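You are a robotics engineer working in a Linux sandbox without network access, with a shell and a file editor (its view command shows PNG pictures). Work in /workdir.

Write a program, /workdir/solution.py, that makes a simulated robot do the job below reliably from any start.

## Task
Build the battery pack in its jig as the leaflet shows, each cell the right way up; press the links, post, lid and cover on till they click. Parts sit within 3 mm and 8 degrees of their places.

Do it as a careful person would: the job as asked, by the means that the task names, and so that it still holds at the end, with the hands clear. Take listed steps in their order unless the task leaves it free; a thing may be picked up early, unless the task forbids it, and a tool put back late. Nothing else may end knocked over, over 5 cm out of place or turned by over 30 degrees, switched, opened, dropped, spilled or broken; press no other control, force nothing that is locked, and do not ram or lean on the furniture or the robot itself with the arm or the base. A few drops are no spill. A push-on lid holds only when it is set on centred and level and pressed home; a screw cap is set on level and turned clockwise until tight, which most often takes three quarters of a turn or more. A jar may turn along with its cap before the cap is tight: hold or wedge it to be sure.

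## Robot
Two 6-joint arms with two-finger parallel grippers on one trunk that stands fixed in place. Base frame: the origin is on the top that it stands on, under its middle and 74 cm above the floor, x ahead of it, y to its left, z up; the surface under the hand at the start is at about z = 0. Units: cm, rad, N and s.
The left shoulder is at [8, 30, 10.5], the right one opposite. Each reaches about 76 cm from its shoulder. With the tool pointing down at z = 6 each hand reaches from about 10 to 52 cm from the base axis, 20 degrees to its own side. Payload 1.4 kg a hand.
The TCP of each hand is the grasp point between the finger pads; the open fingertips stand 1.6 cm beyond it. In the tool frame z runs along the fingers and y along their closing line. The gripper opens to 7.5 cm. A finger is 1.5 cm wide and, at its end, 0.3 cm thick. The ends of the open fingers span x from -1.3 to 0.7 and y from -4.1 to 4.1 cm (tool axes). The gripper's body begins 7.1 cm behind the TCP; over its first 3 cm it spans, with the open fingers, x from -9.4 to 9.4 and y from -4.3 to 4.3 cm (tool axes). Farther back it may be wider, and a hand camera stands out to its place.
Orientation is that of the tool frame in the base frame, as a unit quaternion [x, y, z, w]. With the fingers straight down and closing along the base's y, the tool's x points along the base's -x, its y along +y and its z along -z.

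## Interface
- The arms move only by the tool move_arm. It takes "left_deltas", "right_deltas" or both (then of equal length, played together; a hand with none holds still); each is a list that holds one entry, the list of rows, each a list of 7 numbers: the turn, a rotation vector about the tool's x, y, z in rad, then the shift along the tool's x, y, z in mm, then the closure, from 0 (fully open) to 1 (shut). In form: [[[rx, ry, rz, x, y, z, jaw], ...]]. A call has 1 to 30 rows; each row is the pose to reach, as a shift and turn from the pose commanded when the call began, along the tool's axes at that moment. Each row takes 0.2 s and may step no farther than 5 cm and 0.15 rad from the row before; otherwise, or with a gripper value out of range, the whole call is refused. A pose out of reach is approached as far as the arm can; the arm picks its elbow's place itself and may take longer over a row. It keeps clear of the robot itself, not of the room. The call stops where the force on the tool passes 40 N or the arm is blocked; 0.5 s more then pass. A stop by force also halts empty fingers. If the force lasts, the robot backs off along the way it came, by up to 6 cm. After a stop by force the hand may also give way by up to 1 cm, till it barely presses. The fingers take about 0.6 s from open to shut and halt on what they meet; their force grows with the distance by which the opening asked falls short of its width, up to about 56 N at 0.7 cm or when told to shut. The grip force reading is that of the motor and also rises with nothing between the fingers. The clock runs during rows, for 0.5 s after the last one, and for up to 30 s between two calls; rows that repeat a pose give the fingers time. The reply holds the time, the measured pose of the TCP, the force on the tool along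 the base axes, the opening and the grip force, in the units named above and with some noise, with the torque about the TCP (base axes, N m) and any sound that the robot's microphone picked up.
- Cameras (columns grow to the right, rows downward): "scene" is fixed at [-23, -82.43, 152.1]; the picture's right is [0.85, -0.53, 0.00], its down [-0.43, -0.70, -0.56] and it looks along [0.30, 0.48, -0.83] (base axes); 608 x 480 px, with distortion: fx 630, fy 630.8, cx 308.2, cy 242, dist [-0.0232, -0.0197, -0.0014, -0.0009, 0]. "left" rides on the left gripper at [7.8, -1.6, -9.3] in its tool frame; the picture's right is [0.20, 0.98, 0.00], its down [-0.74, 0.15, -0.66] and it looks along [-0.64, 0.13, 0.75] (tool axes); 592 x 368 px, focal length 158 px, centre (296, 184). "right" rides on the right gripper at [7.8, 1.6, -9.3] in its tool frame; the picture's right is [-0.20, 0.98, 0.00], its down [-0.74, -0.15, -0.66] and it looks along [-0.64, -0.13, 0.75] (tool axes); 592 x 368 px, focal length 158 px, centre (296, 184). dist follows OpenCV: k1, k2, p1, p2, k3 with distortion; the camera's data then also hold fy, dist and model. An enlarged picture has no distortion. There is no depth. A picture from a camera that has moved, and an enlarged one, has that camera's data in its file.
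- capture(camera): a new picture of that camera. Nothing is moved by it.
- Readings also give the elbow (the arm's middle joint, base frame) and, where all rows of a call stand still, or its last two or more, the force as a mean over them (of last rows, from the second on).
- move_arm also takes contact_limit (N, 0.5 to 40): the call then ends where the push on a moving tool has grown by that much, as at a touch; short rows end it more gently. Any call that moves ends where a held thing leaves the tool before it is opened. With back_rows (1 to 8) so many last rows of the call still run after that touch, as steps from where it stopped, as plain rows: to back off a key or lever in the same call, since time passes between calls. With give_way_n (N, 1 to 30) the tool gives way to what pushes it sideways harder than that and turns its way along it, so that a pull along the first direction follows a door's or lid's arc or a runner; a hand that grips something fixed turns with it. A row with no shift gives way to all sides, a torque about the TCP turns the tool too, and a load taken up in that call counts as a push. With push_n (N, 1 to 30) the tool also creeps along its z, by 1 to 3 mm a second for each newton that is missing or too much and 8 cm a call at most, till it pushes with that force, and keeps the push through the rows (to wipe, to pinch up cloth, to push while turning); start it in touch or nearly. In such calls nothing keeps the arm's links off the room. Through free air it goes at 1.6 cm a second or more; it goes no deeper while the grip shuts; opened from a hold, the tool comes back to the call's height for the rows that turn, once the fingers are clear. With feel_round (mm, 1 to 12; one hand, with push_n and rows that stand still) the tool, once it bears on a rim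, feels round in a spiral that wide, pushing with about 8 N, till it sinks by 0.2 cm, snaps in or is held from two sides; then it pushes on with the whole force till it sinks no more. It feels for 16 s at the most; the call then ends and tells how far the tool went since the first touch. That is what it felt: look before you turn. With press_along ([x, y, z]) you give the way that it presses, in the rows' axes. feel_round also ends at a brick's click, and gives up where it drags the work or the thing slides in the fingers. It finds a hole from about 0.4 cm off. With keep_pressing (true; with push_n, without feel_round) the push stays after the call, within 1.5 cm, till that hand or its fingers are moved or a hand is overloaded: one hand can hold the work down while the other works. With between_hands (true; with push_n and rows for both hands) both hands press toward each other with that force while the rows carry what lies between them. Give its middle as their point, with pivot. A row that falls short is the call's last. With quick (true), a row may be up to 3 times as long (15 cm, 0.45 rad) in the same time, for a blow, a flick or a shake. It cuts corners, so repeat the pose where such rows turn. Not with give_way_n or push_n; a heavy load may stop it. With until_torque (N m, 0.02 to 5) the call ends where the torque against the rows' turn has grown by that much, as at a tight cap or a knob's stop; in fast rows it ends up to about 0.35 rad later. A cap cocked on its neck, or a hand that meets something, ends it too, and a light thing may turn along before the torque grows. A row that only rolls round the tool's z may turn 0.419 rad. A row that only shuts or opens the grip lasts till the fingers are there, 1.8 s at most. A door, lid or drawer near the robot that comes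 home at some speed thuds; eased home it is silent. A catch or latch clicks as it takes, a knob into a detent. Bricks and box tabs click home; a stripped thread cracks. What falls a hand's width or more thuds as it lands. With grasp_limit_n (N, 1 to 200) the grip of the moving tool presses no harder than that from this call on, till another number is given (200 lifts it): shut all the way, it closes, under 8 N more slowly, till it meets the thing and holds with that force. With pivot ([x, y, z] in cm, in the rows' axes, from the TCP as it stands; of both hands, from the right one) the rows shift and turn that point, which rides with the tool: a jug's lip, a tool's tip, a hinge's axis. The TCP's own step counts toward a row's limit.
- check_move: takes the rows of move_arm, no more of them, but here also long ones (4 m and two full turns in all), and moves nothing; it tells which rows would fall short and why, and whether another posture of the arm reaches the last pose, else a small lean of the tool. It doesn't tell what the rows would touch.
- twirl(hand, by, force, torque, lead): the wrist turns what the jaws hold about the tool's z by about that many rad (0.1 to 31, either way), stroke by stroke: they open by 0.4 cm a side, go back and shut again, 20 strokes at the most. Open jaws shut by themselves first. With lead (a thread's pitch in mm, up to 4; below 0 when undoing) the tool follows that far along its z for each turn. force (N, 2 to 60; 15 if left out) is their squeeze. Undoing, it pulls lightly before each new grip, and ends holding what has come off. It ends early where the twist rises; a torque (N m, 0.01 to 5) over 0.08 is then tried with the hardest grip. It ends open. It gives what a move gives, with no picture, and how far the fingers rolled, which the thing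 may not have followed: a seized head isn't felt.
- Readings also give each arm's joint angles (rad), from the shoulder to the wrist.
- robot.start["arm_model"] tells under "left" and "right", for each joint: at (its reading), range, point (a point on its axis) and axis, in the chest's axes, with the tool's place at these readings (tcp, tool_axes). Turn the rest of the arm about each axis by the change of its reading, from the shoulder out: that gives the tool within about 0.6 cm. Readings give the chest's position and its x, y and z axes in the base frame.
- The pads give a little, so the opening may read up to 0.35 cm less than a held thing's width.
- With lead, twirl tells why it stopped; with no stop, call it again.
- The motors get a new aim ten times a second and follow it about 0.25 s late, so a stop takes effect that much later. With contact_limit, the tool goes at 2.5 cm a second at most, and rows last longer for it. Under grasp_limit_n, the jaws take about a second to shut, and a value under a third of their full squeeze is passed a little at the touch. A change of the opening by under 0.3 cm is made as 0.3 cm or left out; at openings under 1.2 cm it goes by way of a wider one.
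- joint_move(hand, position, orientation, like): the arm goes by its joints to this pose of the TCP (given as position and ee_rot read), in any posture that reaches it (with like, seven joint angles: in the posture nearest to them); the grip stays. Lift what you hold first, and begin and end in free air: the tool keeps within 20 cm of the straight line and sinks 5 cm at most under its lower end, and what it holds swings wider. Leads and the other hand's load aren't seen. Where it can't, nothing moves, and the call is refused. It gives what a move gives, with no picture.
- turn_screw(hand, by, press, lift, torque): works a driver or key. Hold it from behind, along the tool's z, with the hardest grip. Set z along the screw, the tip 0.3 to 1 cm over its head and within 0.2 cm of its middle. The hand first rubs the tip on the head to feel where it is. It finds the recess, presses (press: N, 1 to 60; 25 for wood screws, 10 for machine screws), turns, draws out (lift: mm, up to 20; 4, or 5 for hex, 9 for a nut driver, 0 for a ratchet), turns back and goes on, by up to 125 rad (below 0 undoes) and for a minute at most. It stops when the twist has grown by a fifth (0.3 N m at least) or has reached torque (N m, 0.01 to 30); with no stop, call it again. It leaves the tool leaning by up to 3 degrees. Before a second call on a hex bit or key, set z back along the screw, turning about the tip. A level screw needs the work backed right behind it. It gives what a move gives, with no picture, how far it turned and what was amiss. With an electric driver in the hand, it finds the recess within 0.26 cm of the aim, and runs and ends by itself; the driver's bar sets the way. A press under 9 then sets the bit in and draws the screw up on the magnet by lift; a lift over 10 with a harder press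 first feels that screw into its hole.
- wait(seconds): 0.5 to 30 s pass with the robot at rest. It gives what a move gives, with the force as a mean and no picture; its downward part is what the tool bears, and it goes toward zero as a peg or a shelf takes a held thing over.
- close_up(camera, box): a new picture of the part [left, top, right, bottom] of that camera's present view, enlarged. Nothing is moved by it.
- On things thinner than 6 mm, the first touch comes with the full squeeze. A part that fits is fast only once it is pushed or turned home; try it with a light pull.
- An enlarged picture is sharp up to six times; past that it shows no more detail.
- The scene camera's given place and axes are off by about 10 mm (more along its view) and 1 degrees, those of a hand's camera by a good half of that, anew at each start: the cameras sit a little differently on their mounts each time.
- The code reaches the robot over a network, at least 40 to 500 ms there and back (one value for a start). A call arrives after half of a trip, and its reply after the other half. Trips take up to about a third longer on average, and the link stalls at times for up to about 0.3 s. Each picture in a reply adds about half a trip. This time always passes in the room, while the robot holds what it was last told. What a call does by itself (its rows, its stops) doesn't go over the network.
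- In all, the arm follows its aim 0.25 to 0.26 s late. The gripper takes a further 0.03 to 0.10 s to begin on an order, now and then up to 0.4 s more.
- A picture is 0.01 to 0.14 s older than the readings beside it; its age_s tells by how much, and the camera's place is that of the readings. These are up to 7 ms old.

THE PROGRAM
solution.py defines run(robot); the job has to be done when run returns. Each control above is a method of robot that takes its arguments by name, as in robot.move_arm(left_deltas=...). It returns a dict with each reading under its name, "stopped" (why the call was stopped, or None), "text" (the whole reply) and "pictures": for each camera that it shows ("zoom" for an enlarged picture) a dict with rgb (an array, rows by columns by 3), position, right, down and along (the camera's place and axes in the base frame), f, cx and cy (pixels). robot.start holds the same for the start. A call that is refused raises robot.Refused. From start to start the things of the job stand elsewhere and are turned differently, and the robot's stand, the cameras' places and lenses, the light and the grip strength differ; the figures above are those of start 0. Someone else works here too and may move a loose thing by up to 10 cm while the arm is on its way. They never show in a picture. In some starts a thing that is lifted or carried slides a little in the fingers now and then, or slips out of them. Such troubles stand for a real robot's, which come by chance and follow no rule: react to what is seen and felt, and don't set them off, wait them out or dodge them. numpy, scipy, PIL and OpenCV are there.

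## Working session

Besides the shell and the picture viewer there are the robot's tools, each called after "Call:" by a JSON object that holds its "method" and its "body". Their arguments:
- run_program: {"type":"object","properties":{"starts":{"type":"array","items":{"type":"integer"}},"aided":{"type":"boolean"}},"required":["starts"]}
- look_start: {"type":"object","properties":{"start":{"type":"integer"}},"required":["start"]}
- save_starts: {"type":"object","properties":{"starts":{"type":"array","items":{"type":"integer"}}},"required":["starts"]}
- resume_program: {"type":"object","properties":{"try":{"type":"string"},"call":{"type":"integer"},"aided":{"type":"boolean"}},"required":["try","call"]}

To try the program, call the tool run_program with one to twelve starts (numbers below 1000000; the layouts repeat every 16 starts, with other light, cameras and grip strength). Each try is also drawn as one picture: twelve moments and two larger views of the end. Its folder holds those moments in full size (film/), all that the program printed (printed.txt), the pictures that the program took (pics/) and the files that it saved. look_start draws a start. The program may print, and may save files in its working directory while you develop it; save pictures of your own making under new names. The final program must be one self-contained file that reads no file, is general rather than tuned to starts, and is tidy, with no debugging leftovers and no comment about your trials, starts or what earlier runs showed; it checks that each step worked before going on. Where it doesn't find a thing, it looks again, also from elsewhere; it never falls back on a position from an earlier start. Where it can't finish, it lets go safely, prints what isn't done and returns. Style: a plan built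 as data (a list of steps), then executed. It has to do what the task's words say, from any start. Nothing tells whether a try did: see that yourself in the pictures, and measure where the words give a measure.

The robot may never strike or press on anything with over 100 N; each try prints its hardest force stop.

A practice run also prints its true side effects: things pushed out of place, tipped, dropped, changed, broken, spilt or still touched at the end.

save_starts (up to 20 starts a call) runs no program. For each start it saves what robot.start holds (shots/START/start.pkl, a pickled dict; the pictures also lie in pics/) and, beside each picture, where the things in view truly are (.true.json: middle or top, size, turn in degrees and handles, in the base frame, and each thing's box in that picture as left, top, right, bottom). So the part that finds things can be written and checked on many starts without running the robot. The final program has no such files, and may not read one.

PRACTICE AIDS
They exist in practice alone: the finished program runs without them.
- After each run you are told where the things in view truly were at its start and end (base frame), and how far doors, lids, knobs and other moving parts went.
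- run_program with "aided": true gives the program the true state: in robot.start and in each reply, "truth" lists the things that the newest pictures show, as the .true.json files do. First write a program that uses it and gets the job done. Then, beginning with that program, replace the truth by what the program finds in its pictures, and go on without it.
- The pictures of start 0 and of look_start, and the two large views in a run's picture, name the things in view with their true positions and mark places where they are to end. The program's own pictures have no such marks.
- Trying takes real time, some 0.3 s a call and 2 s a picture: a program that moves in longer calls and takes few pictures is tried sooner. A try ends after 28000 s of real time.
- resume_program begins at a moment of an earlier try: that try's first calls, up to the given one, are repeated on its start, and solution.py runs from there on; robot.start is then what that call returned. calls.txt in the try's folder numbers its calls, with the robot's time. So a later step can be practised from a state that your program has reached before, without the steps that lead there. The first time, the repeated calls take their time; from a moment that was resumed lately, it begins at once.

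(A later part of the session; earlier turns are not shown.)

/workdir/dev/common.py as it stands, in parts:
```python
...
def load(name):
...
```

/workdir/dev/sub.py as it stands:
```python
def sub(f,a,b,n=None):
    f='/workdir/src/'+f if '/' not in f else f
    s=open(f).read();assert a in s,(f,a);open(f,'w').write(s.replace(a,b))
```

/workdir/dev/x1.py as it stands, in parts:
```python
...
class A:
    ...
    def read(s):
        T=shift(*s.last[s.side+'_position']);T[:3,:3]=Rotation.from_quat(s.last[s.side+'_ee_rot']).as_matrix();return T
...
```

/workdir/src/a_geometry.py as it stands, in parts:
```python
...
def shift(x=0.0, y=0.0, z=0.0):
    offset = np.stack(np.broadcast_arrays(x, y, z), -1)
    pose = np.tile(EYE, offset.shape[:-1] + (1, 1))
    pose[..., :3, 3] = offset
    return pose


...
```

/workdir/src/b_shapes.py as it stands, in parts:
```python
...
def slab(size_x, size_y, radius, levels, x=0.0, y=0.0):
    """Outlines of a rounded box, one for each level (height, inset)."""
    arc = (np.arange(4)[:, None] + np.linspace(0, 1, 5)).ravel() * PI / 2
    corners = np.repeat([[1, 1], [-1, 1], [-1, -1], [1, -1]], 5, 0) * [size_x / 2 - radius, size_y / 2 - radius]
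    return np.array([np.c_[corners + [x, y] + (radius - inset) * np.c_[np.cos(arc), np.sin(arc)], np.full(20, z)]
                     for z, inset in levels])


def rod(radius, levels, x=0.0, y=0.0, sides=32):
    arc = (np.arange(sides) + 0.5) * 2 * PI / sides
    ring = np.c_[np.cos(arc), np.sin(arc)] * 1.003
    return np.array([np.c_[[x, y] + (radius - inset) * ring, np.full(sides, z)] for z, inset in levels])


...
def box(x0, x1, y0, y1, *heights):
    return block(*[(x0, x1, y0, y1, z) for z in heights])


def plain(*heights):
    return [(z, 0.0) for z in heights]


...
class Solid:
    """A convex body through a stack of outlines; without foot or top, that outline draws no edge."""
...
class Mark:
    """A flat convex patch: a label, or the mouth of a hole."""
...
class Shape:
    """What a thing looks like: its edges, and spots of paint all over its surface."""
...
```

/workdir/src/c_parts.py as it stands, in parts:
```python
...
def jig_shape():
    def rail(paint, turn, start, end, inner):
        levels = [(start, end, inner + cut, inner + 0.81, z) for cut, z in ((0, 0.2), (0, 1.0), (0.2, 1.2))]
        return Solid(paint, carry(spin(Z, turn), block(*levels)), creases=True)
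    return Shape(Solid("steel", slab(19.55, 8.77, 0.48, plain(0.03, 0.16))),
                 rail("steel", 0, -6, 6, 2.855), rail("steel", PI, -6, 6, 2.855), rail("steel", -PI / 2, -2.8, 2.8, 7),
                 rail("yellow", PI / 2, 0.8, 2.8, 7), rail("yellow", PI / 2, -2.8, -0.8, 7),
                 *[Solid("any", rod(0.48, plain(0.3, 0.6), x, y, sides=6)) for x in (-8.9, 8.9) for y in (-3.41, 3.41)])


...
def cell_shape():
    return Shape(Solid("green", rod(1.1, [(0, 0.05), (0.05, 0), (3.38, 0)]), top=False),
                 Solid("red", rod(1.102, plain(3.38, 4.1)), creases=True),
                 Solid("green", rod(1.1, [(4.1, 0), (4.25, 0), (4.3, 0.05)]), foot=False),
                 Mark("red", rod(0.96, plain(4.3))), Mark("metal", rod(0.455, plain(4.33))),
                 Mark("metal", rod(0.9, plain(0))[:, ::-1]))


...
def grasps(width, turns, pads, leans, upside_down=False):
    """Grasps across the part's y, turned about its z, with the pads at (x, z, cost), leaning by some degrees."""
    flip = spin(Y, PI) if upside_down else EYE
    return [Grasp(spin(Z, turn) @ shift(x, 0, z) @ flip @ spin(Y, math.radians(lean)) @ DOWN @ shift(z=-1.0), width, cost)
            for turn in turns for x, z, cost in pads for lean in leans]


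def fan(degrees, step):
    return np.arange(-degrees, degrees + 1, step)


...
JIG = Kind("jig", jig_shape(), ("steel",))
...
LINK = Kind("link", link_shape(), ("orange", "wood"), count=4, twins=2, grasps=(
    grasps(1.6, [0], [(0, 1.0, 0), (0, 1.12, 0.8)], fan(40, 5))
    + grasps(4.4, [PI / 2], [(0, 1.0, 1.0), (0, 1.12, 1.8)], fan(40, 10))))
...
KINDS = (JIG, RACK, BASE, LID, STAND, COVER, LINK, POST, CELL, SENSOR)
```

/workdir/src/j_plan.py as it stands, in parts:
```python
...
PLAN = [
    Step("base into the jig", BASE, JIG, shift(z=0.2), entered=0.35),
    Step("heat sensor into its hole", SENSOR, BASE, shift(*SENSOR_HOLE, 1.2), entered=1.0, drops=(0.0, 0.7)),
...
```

```bash
cd /workdir && cat dev/hooks.py dev/common.py dev/sub.py dev/plan1.py dev/rs.py dev/mk.sh; ls runs/027_start55 | head -50; ls runs | tail -20
```

```text
# ================================================================ development only
import pickle, time, os
np.set_printoptions(precision=2, suppress=True, linewidth=220)
_out = open('out.txt', 'w'); _count = itertools.count(); os.makedirs('dbg', exist_ok=True); DEV = {}; FULL = list(PLAN)
def dbg(*a): print(*a, file=_out, flush=True)
def brief(T): return '(%.2f %.2f %.2f y%.1f t%.1f)' % (*T[:3, 3], math.degrees(math.atan2(T[1, 0], T[0, 0]) if abs(T[2, 2]) > .5 else math.atan2(T[1, 2], T[0, 2])), math.degrees(math.acos(np.clip(T[2, 2], -1, 1))))
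_measure = Sight.measure
def measure(self, arm, picture, thing, others=None):
    s = _measure(self, arm, picture, thing, others); n = next(_count)
    im = np.ascontiguousarray(picture.rgb[:, :, ::-1]); oth = self.others(arm, thing) if others is None else others
    exp = s.pose @ inverse(nudge(s.evidence[2]))
    for M, col, sp in ((exp, (0, 255, 255), 12), (s.pose, (255, 0, 255), 4)):
        for u, v in np.rint(picture.project(carry(M, picture.outline(thing.shape, M, oth, sp)[0]))).astype(int): im[v, u:u + 2] = col
    text = '%d %s %s e%.2f p%.2f' % (n, arm.side[0], thing.kind.name, s.edges, s.paint)
    cv2.putText(im, text, (3, 14), 0, .5, (0, 255, 255), 1); cv2.imwrite('dbg/%04d.jpg' % n, im)
    dbg('  M', text, 'OK' if s.good else '--', brief(arm.eye() @ s.pose), 'step', s.evidence[2] * [57.3, 57.3, 57.3, 10, 10, 10])
    return s
Sight.measure = measure
def save(w, name):
    r = w.robot; w.robot = None
    for a in w.arms: a.robot = None
    w.planner()
    st = dict(arms=[{k: v for k, v in a.__dict__.items() if k not in ('held',)} for a in w.arms], spread=w.belief.spread, heights=w.ground.heights,
              things=[(t.pose, None if t.holder is None else ('arm', w.arms.index(t.holder)) if t.holder in w.arms else ('thing', w.things.index(t.holder))) for t in w.things])
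    pickle.dump(st, open(name, 'wb')); w.robot = r
    for a in w.arms: a.robot = r
_note = Arm.note
def note(self, reply):
    _note(self, reply); DEV['reply'] = reply
    if reply.get('truth'): DEV['truth'] = reply['truth']
Arm.note = note
_play = Arm.play
def play(self, rows, **o):
    try: return _play(self, rows, **o)
    finally:
        r = DEV['reply']; P = self.place(); snd = [l for l in r['text'].split('\n') if any(k in l for k in ('sound', 'click', 'thud', 'heard'))]
        dbg('  P %s t%.1f n%d' % (self.side[0], r['t'], len(rows)), P[:3, 3], 'off', (P[:3, 3] - self.place(rows[-1] if DEV.get('want') is None else DEV['want'])[:3, 3]) * 10, 'c' if DEV.pop('want', None) is None else 'w', 'F', np.round(r[self.side + '_ft_force']), 'g%.2f' % self.gap, (r['stopped'] or '')[:150].replace('the force on the tool changed by as much as was asked; the commanded pose now lies on the row', 'TOUCH')[:110], *snd)
Arm.play = play
def traced(cls, name, show):
    f = getattr(cls, name)
    def g(self, *a, **k):
        t = time.process_time()
        try: r = f(self, *a, **k)
        except Trouble as e: dbg('TROUBLE in', name, e); raise
        s = show(self, a, r)
        if s is not None: dbg(name.upper(), s, 'cpu %.1f/%.0f' % (time.process_time() - t, time.process_time()))
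        return r
    setattr(cls, name, g)
traced(Planner, 'next_move', lambda s, a, m: '%s %s %s w%.1f tool %s tilt %.0f %s drop %.2f final %s' % (m.arm.side, m.thing.kind.name, brief(m.thing.place()), m.grasp.width, m.tool[:3, 3], math.degrees(math.acos(min(1, -m.tool[2, 2]))), '' if m.target is None else brief(m.target), m.drop, m.final))
traced(Builder, 'view', lambda s, a, r: 'missing ' + ' '.join(t.kind.name for t in s.things if t.pose is None))
traced(Builder, 'inspect', lambda s, a, r: '%s %s' % (a[2].name, r * [57.3, 57.3, 57.3, 10, 10, 10]))
traced(Builder, 'accomplish', lambda s, a, r: save(s, 'state_%02d.pkl' % [x.name for x in FULL].index(a[0].name)) or a[0].name + ' ' + '=' * 30)
traced(Builder, 'begin', lambda s, a, r: save(s, 'state.pkl') or '')
_lead = Arm.lead
def lead(self, rows, *a, **o):
    DEV['want'] = rows[-1] if len(rows) <= 30 else None
    return _lead(self, rows, *a, **o)
Arm.lead = lead

_truth = open('truth.txt', 'w')
class Spy:
    def __init__(self, r): self.r = r; self.start = r.start; self.Refused = r.Refused
    def __getattr__(self, k):
        f = getattr(self.r, k)
        def g(**a):
            try: rep = f(**a)
            except self.Refused as e: dbg('REFUSED', k, e); raise
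            if k != 'move_arm' and rep.get('truth'):
                print(rep.get('t'), a.get('camera'), '|'.join('%s %s y%s t%s' % (t['name'], t.get('centre'), t.get('yaw'), t.get('tilt')) for t in rep['truth']), file=_truth, flush=True)
            if k == 'move_arm' and (rep['stopped'] and 'as much as' not in rep['stopped'] or 'short' in rep['text']): dbg('TEXT', rep['text'].replace('\n', ' / ')[:1500])
            return rep
        return g
_run = run
def run(robot):
    t = time.time(); _run(Spy(robot)); dbg('END real %.0f cpu %.0f' % (time.time() - t, time.process_time()))
_next = Planner.next_move
def next_move(self, *a):
    try: return _next(self, *a)
    except Hopeless as e: dbg('HOPELESS', e); save(DEV['w'], 'state_hopeless.pkl'); raise
Planner.next_move = next_move
_init = Builder.__init__
def init(self, r): _init(self, r); DEV['w'] = self
Builder.__init__ = init
_recover = Builder.recover
def recover(self):
    DEV['nrec'] = DEV.get('nrec', 0) + 1; save(self, 'trouble_%02d.pkl' % DEV['nrec']); dbg('RECOVER', DEV['nrec']); return _recover(self)
Builder.recover = recover
import sys,pickle,glob,json,time,os
sys.path.insert(0,'/workdir')
import tools
for _f in sorted(glob.glob('/workdir/src/?_*.py')): exec(compile(open(_f).read(),_f,'exec'))
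np.set_printoptions(precision=3,suppress=True,linewidth=200)
def overlay(p,items,k=1,others=()):
    im=cv2.resize(np.ascontiguousarray(p.rgb[:,:,::-1]),None,fx=k,fy=k,interpolation=cv2.INTER_CUBIC)
    for sh,M in items:
        P,_=p.outline(sh,M,others,3)
        for u,v in np.rint((p.project(carry(M,P))+0.5)*k-0.5).astype(int): im[v,u]=(255,0,255);im[v,u+1]=(255,255,255)
    return im
def fitdims(make,par,views,fixed=(),reaches=(5,4,3,3,2.5,2,2,2),sd=.3,quiet=False):
    """views: dicts p,key,arg,pre(optional pose between key pose and object),others ; poses: dict key->[M,M0,sd6]"""
    views,poses=views;par=dict(par);keys=[k for k in par if k not in fixed];p0=np.array([par[k] for k in keys]);nk=len(keys);pk=list(poses)
    for rc in reaches:
        N=nk+6*len(pk);H=np.zeros((N,N));b=np.zeros(N);qs=[];cache={}
        H[:nk,:nk]+=np.eye(nk)/sd**2;b[:nk]+=(np.array([par[k] for k in keys])-p0)/sd**2
        for v in views:
            a=v.get('arg')
            if a not in cache:
                sh=make(par,a);cache[a]=sh,np.array([(make(dict(par,**{k:par[k]+1e-4}),a).edges[:,:6]-sh.edges[:,:6])/1e-4 for k in keys])
            sh,dE=cache[a];p=v['p'];M=poses[v['key']][0];P,al=p.outline(sh,M,v.get('others',()),3)
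            if 'keep' in v: k_=v['keep'](P);P,al=P[k_],al[k_]
            E=sh.edges;D=E[:,3:6]-E[:,:3];t=np.clip(((P[:,None]-E[:,:3])*D).sum(2)/np.maximum((D*D).sum(1),1e-12),0,1)
            e=length(E[:,:3]+t[...,None]*D-P[:,None]).argmin(1);t=t[np.arange(len(P)),e]
            S=carry(M,P);px=p.project(S);n=unit(p.project(carry(M,P+.01*al))-px)[:,::-1]*[1,-1];off,w=p.nearest_edges(px,n,rc);r=-off
            g=p.focal/S[:,2:]*np.c_[n,-(n*S[:,:2]).sum(1)/S[:,2]]@M[:3,:3]
            J=np.c_[((dE[:,e,:3]+t[:,None]*(dE[:,e,3:]-dE[:,e,:3]))*g).sum(2).T,np.cross(P,g),g];sc=max(.8,rc/2.5);W=w/(1+(r/sc)**2)**2/sc**2*.3
            ix=np.r_[np.arange(nk),nk+6*pk.index(v['key'])+np.arange(6)];H[np.ix_(ix,ix)]+=J.T@(J*W[:,None]);b[ix]+=J.T@(W*r);qs.append((w*(np.abs(r)<1)).mean())
        for i,k in enumerate(pk):
            M,M0,s=poses[k];ix=nk+6*i+np.arange(6);H[ix,ix]+=1/np.array(s)**2;b[ix]+=offset(M0,M)/np.array(s)**2
        x=-np.linalg.solve(H,b)
        for k,d in zip(keys,x): par[k]+=d
        for i,k in enumerate(pk): poses[k][0]=poses[k][0]@nudge(x[nk+6*i:nk+6*i+6])
    s=np.sqrt(np.diag(np.linalg.inv(H)))
    if not quiet: print('q',np.round(np.percentile(qs,[0,10,50,90]),2),', '.join('%s=%.3f(%.0f)'%(k,par[k],1000*e) for k,e in zip(keys,s)))
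    return par
def load(name):
    st=pickle.load(open(name,'rb'))
    class R: start=pickle.load(open('/workdir/shots/0/start.pkl','rb'))
    w=Builder(R)
    for a,d in zip(w.arms,st['arms']): a.__dict__.update(d)
    w.belief.spread=st['spread'];w.ground.heights=st['heights']
    for t,(p,h) in zip(w.things,st['things']):
        t.pose=p;t.holder=None if h is None else (w.arms if h[0]=='arm' else w.things)[h[1]]
        if h and h[0]=='arm': t.holder.held=t
    return w
def brief(T): return '(%.2f %.2f %.2f y%.1f t%.1f)' % (*T[:3, 3], math.degrees(math.atan2(T[1, 0], T[0, 0]) if abs(T[2, 2]) > .5 else math.atan2(T[1, 2], T[0, 2])), math.degrees(math.acos(np.clip(T[2, 2], -1, 1))))
def sub(f,a,b,n=None):
    f='/workdir/src/'+f if '/' not in f else f
    s=open(f).read();assert a in s,(f,a);open(f,'w').write(s.replace(a,b))
exec(open('/workdir/dev/common.py').read())
ims=[]
for d in sys.argv[1:]:
    w=load(d+'/state.pkl');pl=w.planner();im=cv2.applyColorMap(np.uint8(np.sqrt(pl.relief.layers[0]/250.)*255),cv2.COLORMAP_TURBO)
    im[np.kron(pl.relief.bare.reshape(EXTENT),np.ones((10,10)))*(pl.relief.layers[2]==0)>0]=(90,90,90)
    ims.append(cv2.resize(im[::-1,::-1],None,fx=.38,fy=.38,interpolation=cv2.INTER_AREA))
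    out=[];t0=time.time()
    for a in w.arms: a.aim=tucked(a,PARKED)
    for st in PLAN:
        txt=st.name.replace(' ','')[:9]+':'
        try:
          for k in range(8):
            held=[a.held for a in w.arms if a.held];things=held or [t for t in w.known() if t.kind is st.kind and t.loose]
            pl=w.planner();m=pl.next_move(things,Goal(w.one(st.onto).place()@st.seat,st.drops));a=m.arm;tilt=math.degrees(math.acos(min(1,-m.tool[2,2])))
            for o in w.arms:
                if o is not a and np.abs(o.aim-tucked(o,PARKED)).max()>.1: pl.route(o,tucked(o,PARKED));o.aim=tucked(o,PARKED)
            if not held:
                n=len(pl.route(a,raised(a,a.joints_for(m.tool),m.tool[2,3]+7)));txt+='%s%.0f'%(a.side[0].upper(),tilt)+'*'*(n>3)
                a.held=m.thing;a.width=a.gap=m.grasp.width;m.thing.holder=a;m.thing.pose=inverse(m.grasp.pose);a.aim=a.joints=a.joints_for(shift(z=3)@m.tool)
            else:
                n=len(pl.route(a,a.joints_for(shift(z=(pl.hover(st.kind,m.target)-m.drop) if m.final else 3)@m.tool)));a.held=None;a.aim=a.joints=a.joints_for(shift(z=6)@m.tool)
                if m.final: m.thing.holder=w.one(st.onto);m.thing.pose=st.seat;txt+='>%.0f'%tilt+('d%.1f'%m.drop if m.drop else '')+'*'*(n>3);break
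                m.thing.holder=None;m.thing.pose=m.target;txt+='>(%.0f,%.0f)%.0f '%(*m.target[:2,3],tilt)
        except (Trouble,Hopeless) as e:
            txt+=' !!!'+str(e)
            for a in w.arms: a.held=None
            t=things[0];t.holder=w.one(st.onto);t.pose=st.seat
        out.append(txt)
    print(d[-7:],'%.0fs'%(time.time()-t0),' | '.join(o.split(':')[1] if 'cell' in o or '-up' in o or 'link' in o else o for o in out))
tools.montage(ims,'/workdir/tmp/a.png',2)
"""rs.py RUN INDEX : builds solution.py that resumes after PLAN[INDEX] (-1: after the survey) and prints the call to resume from"""
import sys,re,os,base64,zlib
run,idx=sys.argv[1],int(sys.argv[2])
data=open(run+('/state_%02d.pkl'%idx if idx>=0 else '/state.pkl'),'rb').read()
names=['base into','heat sensor']+['plus-up cell %d'%i for i in range(1,6)]+['minus-up cell %d'%i for i in range(1,6)]+['link %d'%i for i in range(1,5)]+['terminal','lid','contact']
t=None
for l in open(run+'/out.txt'):
    m=re.match(r'  P . t([\d.]+)',l)
    if m: t=float(m.group(1))
    if l.startswith('ACCOMPLISH '+names[idx] if idx>=0 else 'BEGIN'): break
calls=[l.split() for l in open(run+'/calls.txt') if 'move_arm' in l]
c=min(calls,key=lambda c:abs(float(c[1])-t))
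open('/workdir/tmp/resume.py','w').write('''
import base64, zlib
def _begin(w):
    st = pickle.loads(zlib.decompress(base64.b64decode(%r)))
    for a, d in zip(w.arms, st['arms']): d.pop('robot'); a.__dict__.update(d)
    w.belief.spread = st['spread']; w.ground.heights = st['heights']
    for t, (p, h) in zip(w.things, st['things']):
        t.pose = p; t.holder = None if h is None else (w.arms if h[0] == 'arm' else w.things)[h[1]]
    dbg('BEGIN')
Builder.begin = _begin
PLAN[:] = PLAN[%d:]
'''%(base64.b64encode(zlib.compress(data)),idx+1))
os.system('/workdir/dev/mk.sh dev/hooks.py tmp/resume.py '+' '.join(sys.argv[3:]));print('call',c,t)
#!/bin/bash
cd /workdir; cat src/?_*.py "$@" > solution.py; python3 -c "
import time;t=time.time();exec(compile(''.join(open(f).read() for f in sorted(__import__('glob').glob('/workdir/src/?_*.py'))),'s','exec'));print('import %.1fs'%(time.time()-t))"; python3 -m py_compile solution.py; date
calls.txt
dbg
film
film.png
out.txt
pics
printed.txt
solution.py
state.pkl
state_00.pkl
state_hopeless.pkl
trouble_01.pkl
trouble_02.pkl
truth.txt
016_start34
017_start34
018_start34
019_start32
019_start34
020_start32
020_start34
021_start34
022_start34
023_start47
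024_start47
025_start34
026_start34
027_start49
027_start51
027_start55
027_start56
027_start60
027_start62
028_start47
```

```bash
cd /workdir && cat dev/fitcell.py; cat dev/insp.py; cat dev/ins.py; cat dev/mont.py; ls tmp | head -100
```

```text
exec(open('/workdir/dev/common.py').read())
import re
def pics_before(run,name):
    t=None;n=0
    for l in open(run+'/out.txt'):
        m=re.match(r'  P (.) t([\d.]+)',l)
        if m: t=float(m.group(2));side=m.group(1);n=0
        if l.startswith('  M'): n+=1
        if l.startswith('ACCOMPLISH '+name): break
    calls=[l.split() for l in open(run+'/calls.txt')]
    i=min((k for k,c in enumerate(calls) if 'move_arm' in c),key=lambda k:abs(float(calls[k][1])-t))
    m=sum('move_arm' not in c for c in calls[:i+1]);return side,[m+k for k in range(n)]
def pic(run,n,arm):
    f=sorted(glob.glob(run+'/pics/*.png'),key=lambda f:int(os.path.basename(f).split('_')[0]))[n+3];d=json.load(open(f[:-3]+'json'));d['rgb']=cv2.imread(f)[:,:,::-1].copy()
    p=Picture(d,arm.balance,arm.table);p.covered=p.mask([(finger_solids(arm.gap,-6.9)+[GRIPPER_BODY],inverse(arm.mount()))],1+p.focal/200);return p
def make(P,a):
    r=P['r']
    return Shape(Solid("green", rod(r, [(P['z0'], P['c0']), (P['z0']+.05, 0), (3.38, 0)]), top=False),
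                 Solid("red", rod(r+.002, plain(3.38, 4.1)), creases=True),
                 Solid("green", rod(r, [(4.1, 0), (P['z1']-.05, 0), (P['z1'], P['c1'])]), foot=False),
                 Mark("red", rod(P['red'], plain(P['z1']))), Mark("metal", rod(P['nub'], plain(P['z1']+P['h']))),
                 Mark("metal", rod(P['disc'], plain(P['z0']))[:, ::-1]))
if __name__=='__main__':
  views=[];poses={}
  for run in glob.glob('runs/027_start*'):
    for i in range(2,12):
        if not os.path.exists(run+'/state_%02d.pkl'%i): continue
        w=load(run+'/state_%02d.pkl'%i);side,ns=pics_before(run,PLAN[i].name);arm=w.arms[side=='r']
        cell=min([t for t in w.all(CELL) if t.holder is w.one(BASE)],key=lambda t:length((t.pose-PLAN[i].seat)[:3,3]))
        base=w.one(BASE);pb=pic(run,ns[0],arm);M=inverse(arm.eye())@base.place();sp=np.diag([.01]*3+[.2]*3)**2
        M2,_,e=pb.fit(base.shape,M,M,sp,w.others(arm,base))
        C=M2@PLAN[i].seat;key=(run,i);poses[key]=[C,C,[.01,.01,1e-4,.04,.04,.06]]
        oth=[(s,M2@inverse(M)@q) for s,q in w.others(arm,cell)]
        views.append(dict(p=pic(run,ns[-1],arm),key=key,others=oth))
  par=dict(r=1.1,z0=0,z1=4.3,c0=.05,c1=.05,red=.96,nub=.455,h=.03,disc=.9)
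  par=fitdims(make,par,(views,poses),fixed=('z0','z1'),sd=.05)
  for k,(M,M0,_) in poses.items(): print(k,offset(M0,M)*[57,57,57,10,10,10])
  sh=make(par,0);ims=[overlay(v['p'],[(sh,poses[v['key']][0])],1,v['others']) for v in views[2:40:7]]
  cv2.imwrite('tmp/a.png',np.vstack([np.hstack(ims[:3]),np.hstack(ims[3:6])]))
import sys,re
for d in sys.argv[1:]:
    L=open(d+'/out.txt').read().split('\n');print(d)
    for i,l in enumerate(L):
        if l.startswith('INSPECT') or l.startswith('TROUBLE in inspect'):
            k=i-1;ms=[]
            while L[k].startswith('  M'): ms.insert(0,L[k]);k-=1
            print('  ',l[8:26].split('[')[0].ljust(18),' | '.join(' '.join(m.split()[i] for i in (1,3,-99) if i>0)[:9]+' '+' '.join(re.search(r'e[\d.]+ p[-\d.]+',m).group(0).split())+(' '+' '.join(m.split('step')[1].strip(' []').split()[3:]) if j else '') for j,m in enumerate(ms)))
import sys,re
for d in sys.argv[1:]:
    L=open(d+'/out.txt').read().split('\n');out=[];cur=None
    for l in L:
        if l.startswith('NEXT_MOVE') or l.startswith('RECOVER') or l.startswith('ACCOMPLISH'):
            if cur: out.append('%s%s:%s%s'%(cur[0],cur[1],','.join(cur[2]),'!' if l.startswith('RECOVER') else ''))
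            cur=None
            if 'final True' in l: w=l.split();cur=[w[1][0],w[2][:2],[],float(re.search(r'tool \[ *\S+ +\S+ +([\d.]+)',l).group(1))-float(re.search(r'drop ([\d.]+)',l).group(1))]
        m=re.match(r'  P . t[\d.]+ n(\d+) \[ *\S+ +\S+ +([\d.]+) *\]',l)
        if cur and m and m.group(1) in('18','19') and ' c F' in l: cur[2].append('%.1f'%(float(m.group(2))-cur[3]))
    print(d[-7:],' '.join(out[:34]))
"""mont.py cols scale run:n run:n ... -> tmp/a.png"""
import sys,cv2,numpy as np,glob
c,s=int(sys.argv[1]),float(sys.argv[2]);ims=[];run=None
for a in sys.argv[3:]:
    if ':' in a: run,a=a.split(':')
    f=a if '/' in a else glob.glob('/workdir/runs/%s*%s/dbg/%04d.jpg'%(*run.split('/'),int(a)))[0]
    ims.append(cv2.resize(cv2.imread(f),(int(592*s),int(368*s)),interpolation=cv2.INTER_AREA))
while len(ims)%c: ims.append(ims[0]*0)
cv2.imwrite('/workdir/tmp/a.png',np.vstack([np.hstack(ims[i:i+c]) for i in range(0,len(ims),c)]))
a.png
b.png
c.png
cal10.npy
cal10_.npy
cal10_b.npy
cal10_g.npy
cal10_gb.npy
cal10_gsb.npy
cal10_s.npy
calx.npy
f1.pkl
fix.py
g0.png
g1.png
g2.png
g3.png
lin.pkl
mounts.pkl
obs10.pkl
obs10b.pkl
resume.py
t1.py
t2.py
t3.py
t4.py
x5.py
x6.py
```

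```bash
cd /workdir && cat tmp/x6.py; cat tmp/t3.py; cat tmp/t4.py
```

```text
def run(robot):
    w = Builder(robot); a = w.arms[1]
    w.arms[0].follow([tucked(w.arms[0], PARKED)]); a.follow([tucked(a, 0.9)]); a.open_to(3.7)
    rng = np.random.default_rng(1); out = []; texts = {}
    def ok(T):
        st = offset(forward('right', a.aim), T) * [1, 1, 1, 10, 10, 10]
        t = robot.check_move(right_deltas=[[st.tolist() + [a.closure]]])['text']
        texts[''.join(c for c in t if not c.isdigit() and c not in '.-')] = t
        return 'every row' in t or 'another posture' in t, t
    while len(out) < 200:
        mast = len(out) % 2
        z = rng.choice([1.9, 4.5, 4.5, 7.5, 12, 17]); yaw = rng.uniform(-PI, PI); lean = math.radians(rng.uniform(-15, 15) if mast and rng.random() < .5 else rng.uniform(-60, 60))
        c = np.array([0, rng.uniform(-18, 18)]) if mast else np.array([6, 30]); h = rng.uniform(-.6, .6) if mast else rng.uniform(-1.6, .5)
        T = lambda r: shift(*(c + r * np.array([math.cos(h), math.sin(h)])), z) @ spin(Z, yaw) @ spin(Y, -lean) @ DOWN
        rs = np.arange(2, 26, .375); J = np.array([backward('right', T(r)) for r in rs]); good = joint_room(J) > 0.04
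        good &= own_room(a, J, 3.7) > .7
        if not good[8:].any(): continue
        top = len(rs) - 1 - good[::-1].argmax(); lo = top
        while lo > 0 and good[lo - 1]: lo -= 1
        if rs[lo] > 9 or top - lo < 12: continue
        first, hi, why = lo, top + 1, ''
        while lo < hi:
            mid = (lo + hi) // 2; o, t = ok(T(rs[mid]))
            if o: hi = mid
            else: lo = mid + 1; why = t
        out.append((mast, T(rs[min(lo, top)]), lo == first, lo > top, why))
    pickle.dump((out, w.arms[0].joints), open('probe.pkl', 'wb')); [dbg(t) for t in texts.values()]
exec(open('/workdir/dev/common.py').read())
import re,collections
out,lj=pickle.load(open('runs/028_start47/probe.pkl','rb'))
def pts(T):
    solid = np.r_[grid(np.linspace(-9.4, -0.2, 5), np.linspace(-4.8, 4.8, 5), [-7.1, -9, -12]),carry(camera_mount('right'), grid([-1.6, 0, 1.6], [-2, 0, 2], [-0.2, 0.6]))]
    return carry(T,np.r_[spread_fingers(3.7)[0],solid])
print(collections.Counter((m,f,n,(re.findall(r'would meet[^;,.]*',why) or [why[:60]])[0]) for m,T,f,n,why in out))
for M in (1,0):
  rows=[]
  for m,T,f,n,why in out:
    if m!=M: continue
    P=pts(T);r=(re.findall(r'would meet (?:the )?([^;,.]*)',why) or ['-'])[0]
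    if M: k=length(P[:,:2]).argmin();rows.append((length(P[k,:2]),f,n,r,P[k].round(1),T[:3,3].round(1),round(math.degrees(math.acos(-T[2,2])))))
    else: rows.append((column_room('left',lj,carry(T,np.r_[spread_fingers(3.7)[0],BODY_POINTS])[None])[0],f,n,r,T[:3,3].round(1),round(math.degrees(math.acos(-T[2,2])))))
  rows.sort(key=lambda r:r[0])
  for r in [r for r in rows if not r[1]][::2]: print('%.1f'%r[0],*r[2:])
  print('free:',[round(r[0],1) for r in rows if r[1]])
exec(open('/workdir/tmp/t3.py').read().split('print(coll')[0])
for m,T,f,n,why in out:
    if m and not f:
        j=backward('right',T);el,pi_,wr,_=links('right',j);P=pts(T)
        print(T[:3,3].round(1),'t%2d'%math.degrees(math.acos(-T[2,2])),j.round(2),'minx',P[P[:,0].argmin()].round(1),'pitch',pi_[:3,3].round(1))
print([why for m,T,f,n,why in out if m and not f][0])
print('free')
for m,T,f,n,why in out[:60]:
    if m and f:
        j=backward('right',T);P=pts(T);print(T[:3,3].round(1),j.round(2),'minx',P[P[:,0].argmin()].round(1))
```

```bash
cd /workdir && cp -r src tmp/src_before_028 && python3 dev/fitcell.py 2>&1 | head -3; head -c 1500 runs/027_start55/truth.txt; echo; python3 - <<'E'
import json,glob
d=json.load(open(glob.glob('/workdir/shots/7/pics/*scene*.true.json')[0]))
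for t in (d if isinstance(d,list) else d.get('things',d)): print({k:v for k,v in t.items() if k!='box'})
E
```

```text
q [0.28 0.83 0.88 0.99] r=1.121(1), c0=0.049(19), c1=0.102(33), red=0.977(1), nub=0.492(1), h=-0.029(2), disc=0.940(1)
('runs/027_start60', 2) [-0.441  0.403  0.     0.319 -0.125  0.045]
('runs/027_start60', 3) [ 0.1   -0.449  0.    -0.289 -0.467 -0.663]
None right pack base [41.9, 8.7, 2.7] y-55.0 t0|green cell [13.4, 30.1, 2.2] y162.0 t0|green cell [26.4, 26.6, 2.5] y-81.0 t180|green cell [6.7, 17.6, 2.2] y137.0 t0|green cell [27.1, 22.4, 2.5] y-81.0 t180|green cell [26.0, 10.9, 2.6] y150.0 t0|green cell [30.5, 35.7, 2.5] y-81.0 t180|green cell [31.8, 27.4, 2.5] y-81.0 t0|green cell [31.1, 31.6, 2.5] y-81.0 t180|green cell [40.8, 22.1, 2.2] y37.0 t0|green cell [33.1, 19.1, 2.5] y-81.0 t180|heat sensor [45.2, -10.9, 2.4] y-81.0 t0|cell link [33.3, -24.6, 0.5] y18.0 t0|cell link [12.3, -13.8, 0.5] y178.0 t0|cell link [29.8, -13.0, 0.5] y-68.0 t0|cell link [10.7, -1.7, 0.5] y-101.0 t0
None right pack base [41.9, 8.7, 2.7] y-55.0 t0|green cell [13.4, 30.1, 2.2] y162.0 t0|green cell [26.4, 26.6, 2.5] y-81.0 t180|green cell [6.7, 17.6, 2.2] y137.0 t0|green cell [27.1, 22.4, 2.5] y-81.0 t180|green cell [26.0, 10.9, 2.6] y150.0 t0|green cell [30.5, 35.7, 2.5] y-81.0 t180|green cell [31.8, 27.4, 2.5] y-81.0 t0|green cell [31.1, 31.6, 2.5] y-81.0 t180|green cell [40.8, 22.1, 2.2] y37.0 t0|green cell [33.1, 19.1, 2.5] y-81.0 t180|heat sensor [45.2, -10.9, 2.4] y-81.0 t0|cell link [33.3, -24.6, 0.5] y18.0 t0|cell link [12.3, -13.8, 0.5] y178.0 t0|cell link [29.8, -13.0, 0.5] y-68.0 t0|cell link [10.7, -1.7, 0.5] y-101.0 t0
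None right pack base [41.9, 8.7, 2.7] y-55.0 t0|green cell [13.4, 30.1, 2.2] y162.0 t0|green cell [26.4, 26.6, 2.5] y-81.0 t180|green cell [6.7, 17.6, 2.2] y137.0 t0|green cell [27.1, 22.4, 2.5] y-81.0 t180|green cel
{'name': 'pack base', 'centre': [41.9, 8.7, 2.7], 'size': [14.7, 5.6, 5.4], 'yaw': -55.0, 'tilt': 0, 'foot_top_z': [0.0, 5.4]}
{'name': 'green cell', 'centre': [13.4, 30.1, 2.2], 'size': [2.2, 2.2, 4.3], 'yaw': 162.0, 'tilt': 0, 'foot_top_z': [0.0, 4.3]}
{'name': 'green cell', 'centre': [26.4, 26.6, 2.5], 'size': [2.2, 2.2, 4.3], 'yaw': -81.0, 'tilt': 180, 'foot_top_z': [0.3, 4.6]}
{'name': 'green cell', 'centre': [6.7, 17.6, 2.2], 'size': [2.2, 2.2, 4.3], 'yaw': 137.0, 'tilt': 0, 'foot_top_z': [0.0, 4.3]}
{'name': 'green cell', 'centre': [27.1, 22.4, 2.5], 'size': [2.2, 2.2, 4.3], 'yaw': -81.0, 'tilt': 180, 'foot_top_z': [0.3, 4.6]}
{'name': 'green cell', 'centre': [26.0, 10.9, 2.6], 'size': [2.2, 2.2, 4.3], 'yaw': 150.0, 'tilt': 0, 'foot_top_z': [0.4, 4.7]}
{'name': 'green cell', 'centre': [30.5, 35.7, 2.5], 'size': [2.2, 2.2, 4.3], 'yaw': -81.0, 'tilt': 180, 'foot_top_z': [0.3, 4.6]}
{'name': 'green cell', 'centre': [31.8, 27.4, 2.5], 'size': [2.2, 2.2, 4.3], 'yaw': -81.0, 'tilt': 0, 'foot_top_z': [0.3, 4.6]}
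{'name': 'green cell', 'centre': [31.1, 31.6, 2.5], 'size': [2.2, 2.2, 4.3], 'yaw': -81.0, 'tilt': 180, 'foot_top_z': [0.3, 4.6]}
{'name': 'green cell', 'centre': [40.8, 22.1, 2.2], 'size': [2.2, 2.2, 4.3], 'yaw': 37.0, 'tilt': 0, 'foot_top_z': [0.0, 4.3]}
{'name': 'green cell', 'centre': [33.1, 19.1, 2.5], 'size': [2.2, 2.2, 4.3], 'yaw': -81.0, 'tilt': 180, 'foot_top_z': [0.3, 4.6]}
{'name': 'heat sensor', 'centre': [45.2, -10.9, 2.4], 'size': [0.8, 0.8, 4.2], 'yaw': -81.0, 'tilt': 0, 'foot_top_z': [0.3, 4.5]}
{'name': 'cell link', 'centre': [33.3, -24.6, 0.5], 'size': [4.4, 1.6, 1.0], 'yaw': 18.0, 'tilt': 0, 'foot_top_z': [0.0, 1.0]}
{'name': 'cell link', 'centre': [12.3, -13.8, 0.5], 'size': [4.4, 1.6, 1.0], 'yaw': 178.0, 'tilt': 0, 'foot_top_z': [0.0, 1.0]}
{'name': 'cell link', 'centre': [29.8, -13.0, 0.5], 'size': [4.4, 1.6, 1.0], 'yaw': -68.0, 'tilt': 0, 'foot_top_z': [0.0, 1.0]}
{'name': 'cell link', 'centre': [10.7, -1.7, 0.5], 'size': [4.4, 1.6, 1.0], 'yaw': -101.0, 'tilt': 0, 'foot_top_z': [0.0, 1.0]}
```

```bash
cd /workdir && cat > tmp/edit1.py <<'E'
exec(open('/workdir/dev/sub.py').read())
# ---- shapes
sub('c_parts.py','''    return Shape(Solid("green", rod(1.1, [(0, 0.05), (0.05, 0), (3.38, 0)]), top=False),
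                 Solid("red", rod(1.102, plain(3.38, 4.1)), creases=True),
                 Solid("green", rod(1.1, [(4.1, 0), (4.25, 0), (4.3, 0.05)]), foot=False),
                 Mark("red", rod(0.96, plain(4.3))), Mark("metal", rod(0.455, plain(4.33))),
                 Mark("metal", rod(0.9, plain(0))[:, ::-1]))''','''    return Shape(Solid("green", rod(1.12, [(0, 0.05), (0.05, 0), (3.38, 0)]), top=False),
                 Solid("red", rod(1.122, plain(3.38, 4.1)), creases=True),
                 Solid("green", rod(1.12, [(4.1, 0), (4.23, 0), (4.28, 0.08)]), foot=False),
                 Mark("red", rod(0.977, plain(4.29))), Mark("metal", rod(0.49, plain(4.29))),
                 Mark("metal", rod(0.94, plain(0))[:, ::-1]))''')
sub('c_parts.py','((0, 0.2), (0, 1.0), (0.2, 1.2))','((0, 0.4), (0, 1.2), (0.2, 1.4))')
sub('c_parts.py','''Solid("steel", slab(19.55, 8.77, 0.48, plain(0.03, 0.16))),''','''Solid("steel", slab(19.55, 8.77, 0.48, plain(0.23, 0.36))), Solid("any", box(-1, 1, -1, 1, 0, 0.23)),''')
sub('c_parts.py','plain(0.3, 0.6), x, y, sides=6','plain(0.5, 0.8), x, y, sides=6')
sub('j_plan.py','shift(z=0.2), entered','shift(z=0.4), entered')
sub('c_parts.py','''    grasps(1.6, [0], [(0, 1.0, 0), (0, 1.12, 0.8)], fan(40, 5))''','''    grasps(1.6, [0], [(0, 1.0, 0), (0, 1.12, 0.8)], fan(45, 5))''')
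E
python3 tmp/edit1.py && python3 - <<'E'
exec(open('/workdir/dev/common.py').read())
print(JIG.rests[0], JIG.shape.middle)
for k in KINDS: print(k.name,len(k.grasps),k.shape.radius)
E
grep -n "Hopeless\|HOPELESS" runs/027_*/out.txt | head; grep -h "jig" runs/027_start49/truth.txt | head -1 | tr '|' '\n' | grep -i "jig\|leaf"; ls start0/pics shots/12/pics
```

```text
[[1. 0. 0. 0.]
 [0. 1. 0. 0.]
 [0. 0. 1. 0.]
 [0. 0. 0. 1.]] [0.  0.  0.7]
jig 0 10.572412945763846
rack 0 12.048444920403629
base 140 8.030012988519344
lid 70 7.565941074826691
sensor stand 0 3.397061229945672
cover 18 2.104524588324451
link 56 2.2695594286116414
post 102 3.2527387201872875
cell 42 2.3940300131995005
sensor 11 2.124385869280814
runs/027_start55/out.txt:129:HOPELESS no arm can bring the sensor to its place
runs/027_start60/out.txt:770:HOPELESS no arm can bring the link to its place
shots/12/pics:
000_left.json
000_left.png
000_left.true.json
000_right.json
000_right.png
000_right.true.json
000_scene.json
000_scene.png
000_scene.true.json

start0/pics:
000_left.json
000_left.png
000_right.json
000_right.png
000_scene.json
000_scene.png
```

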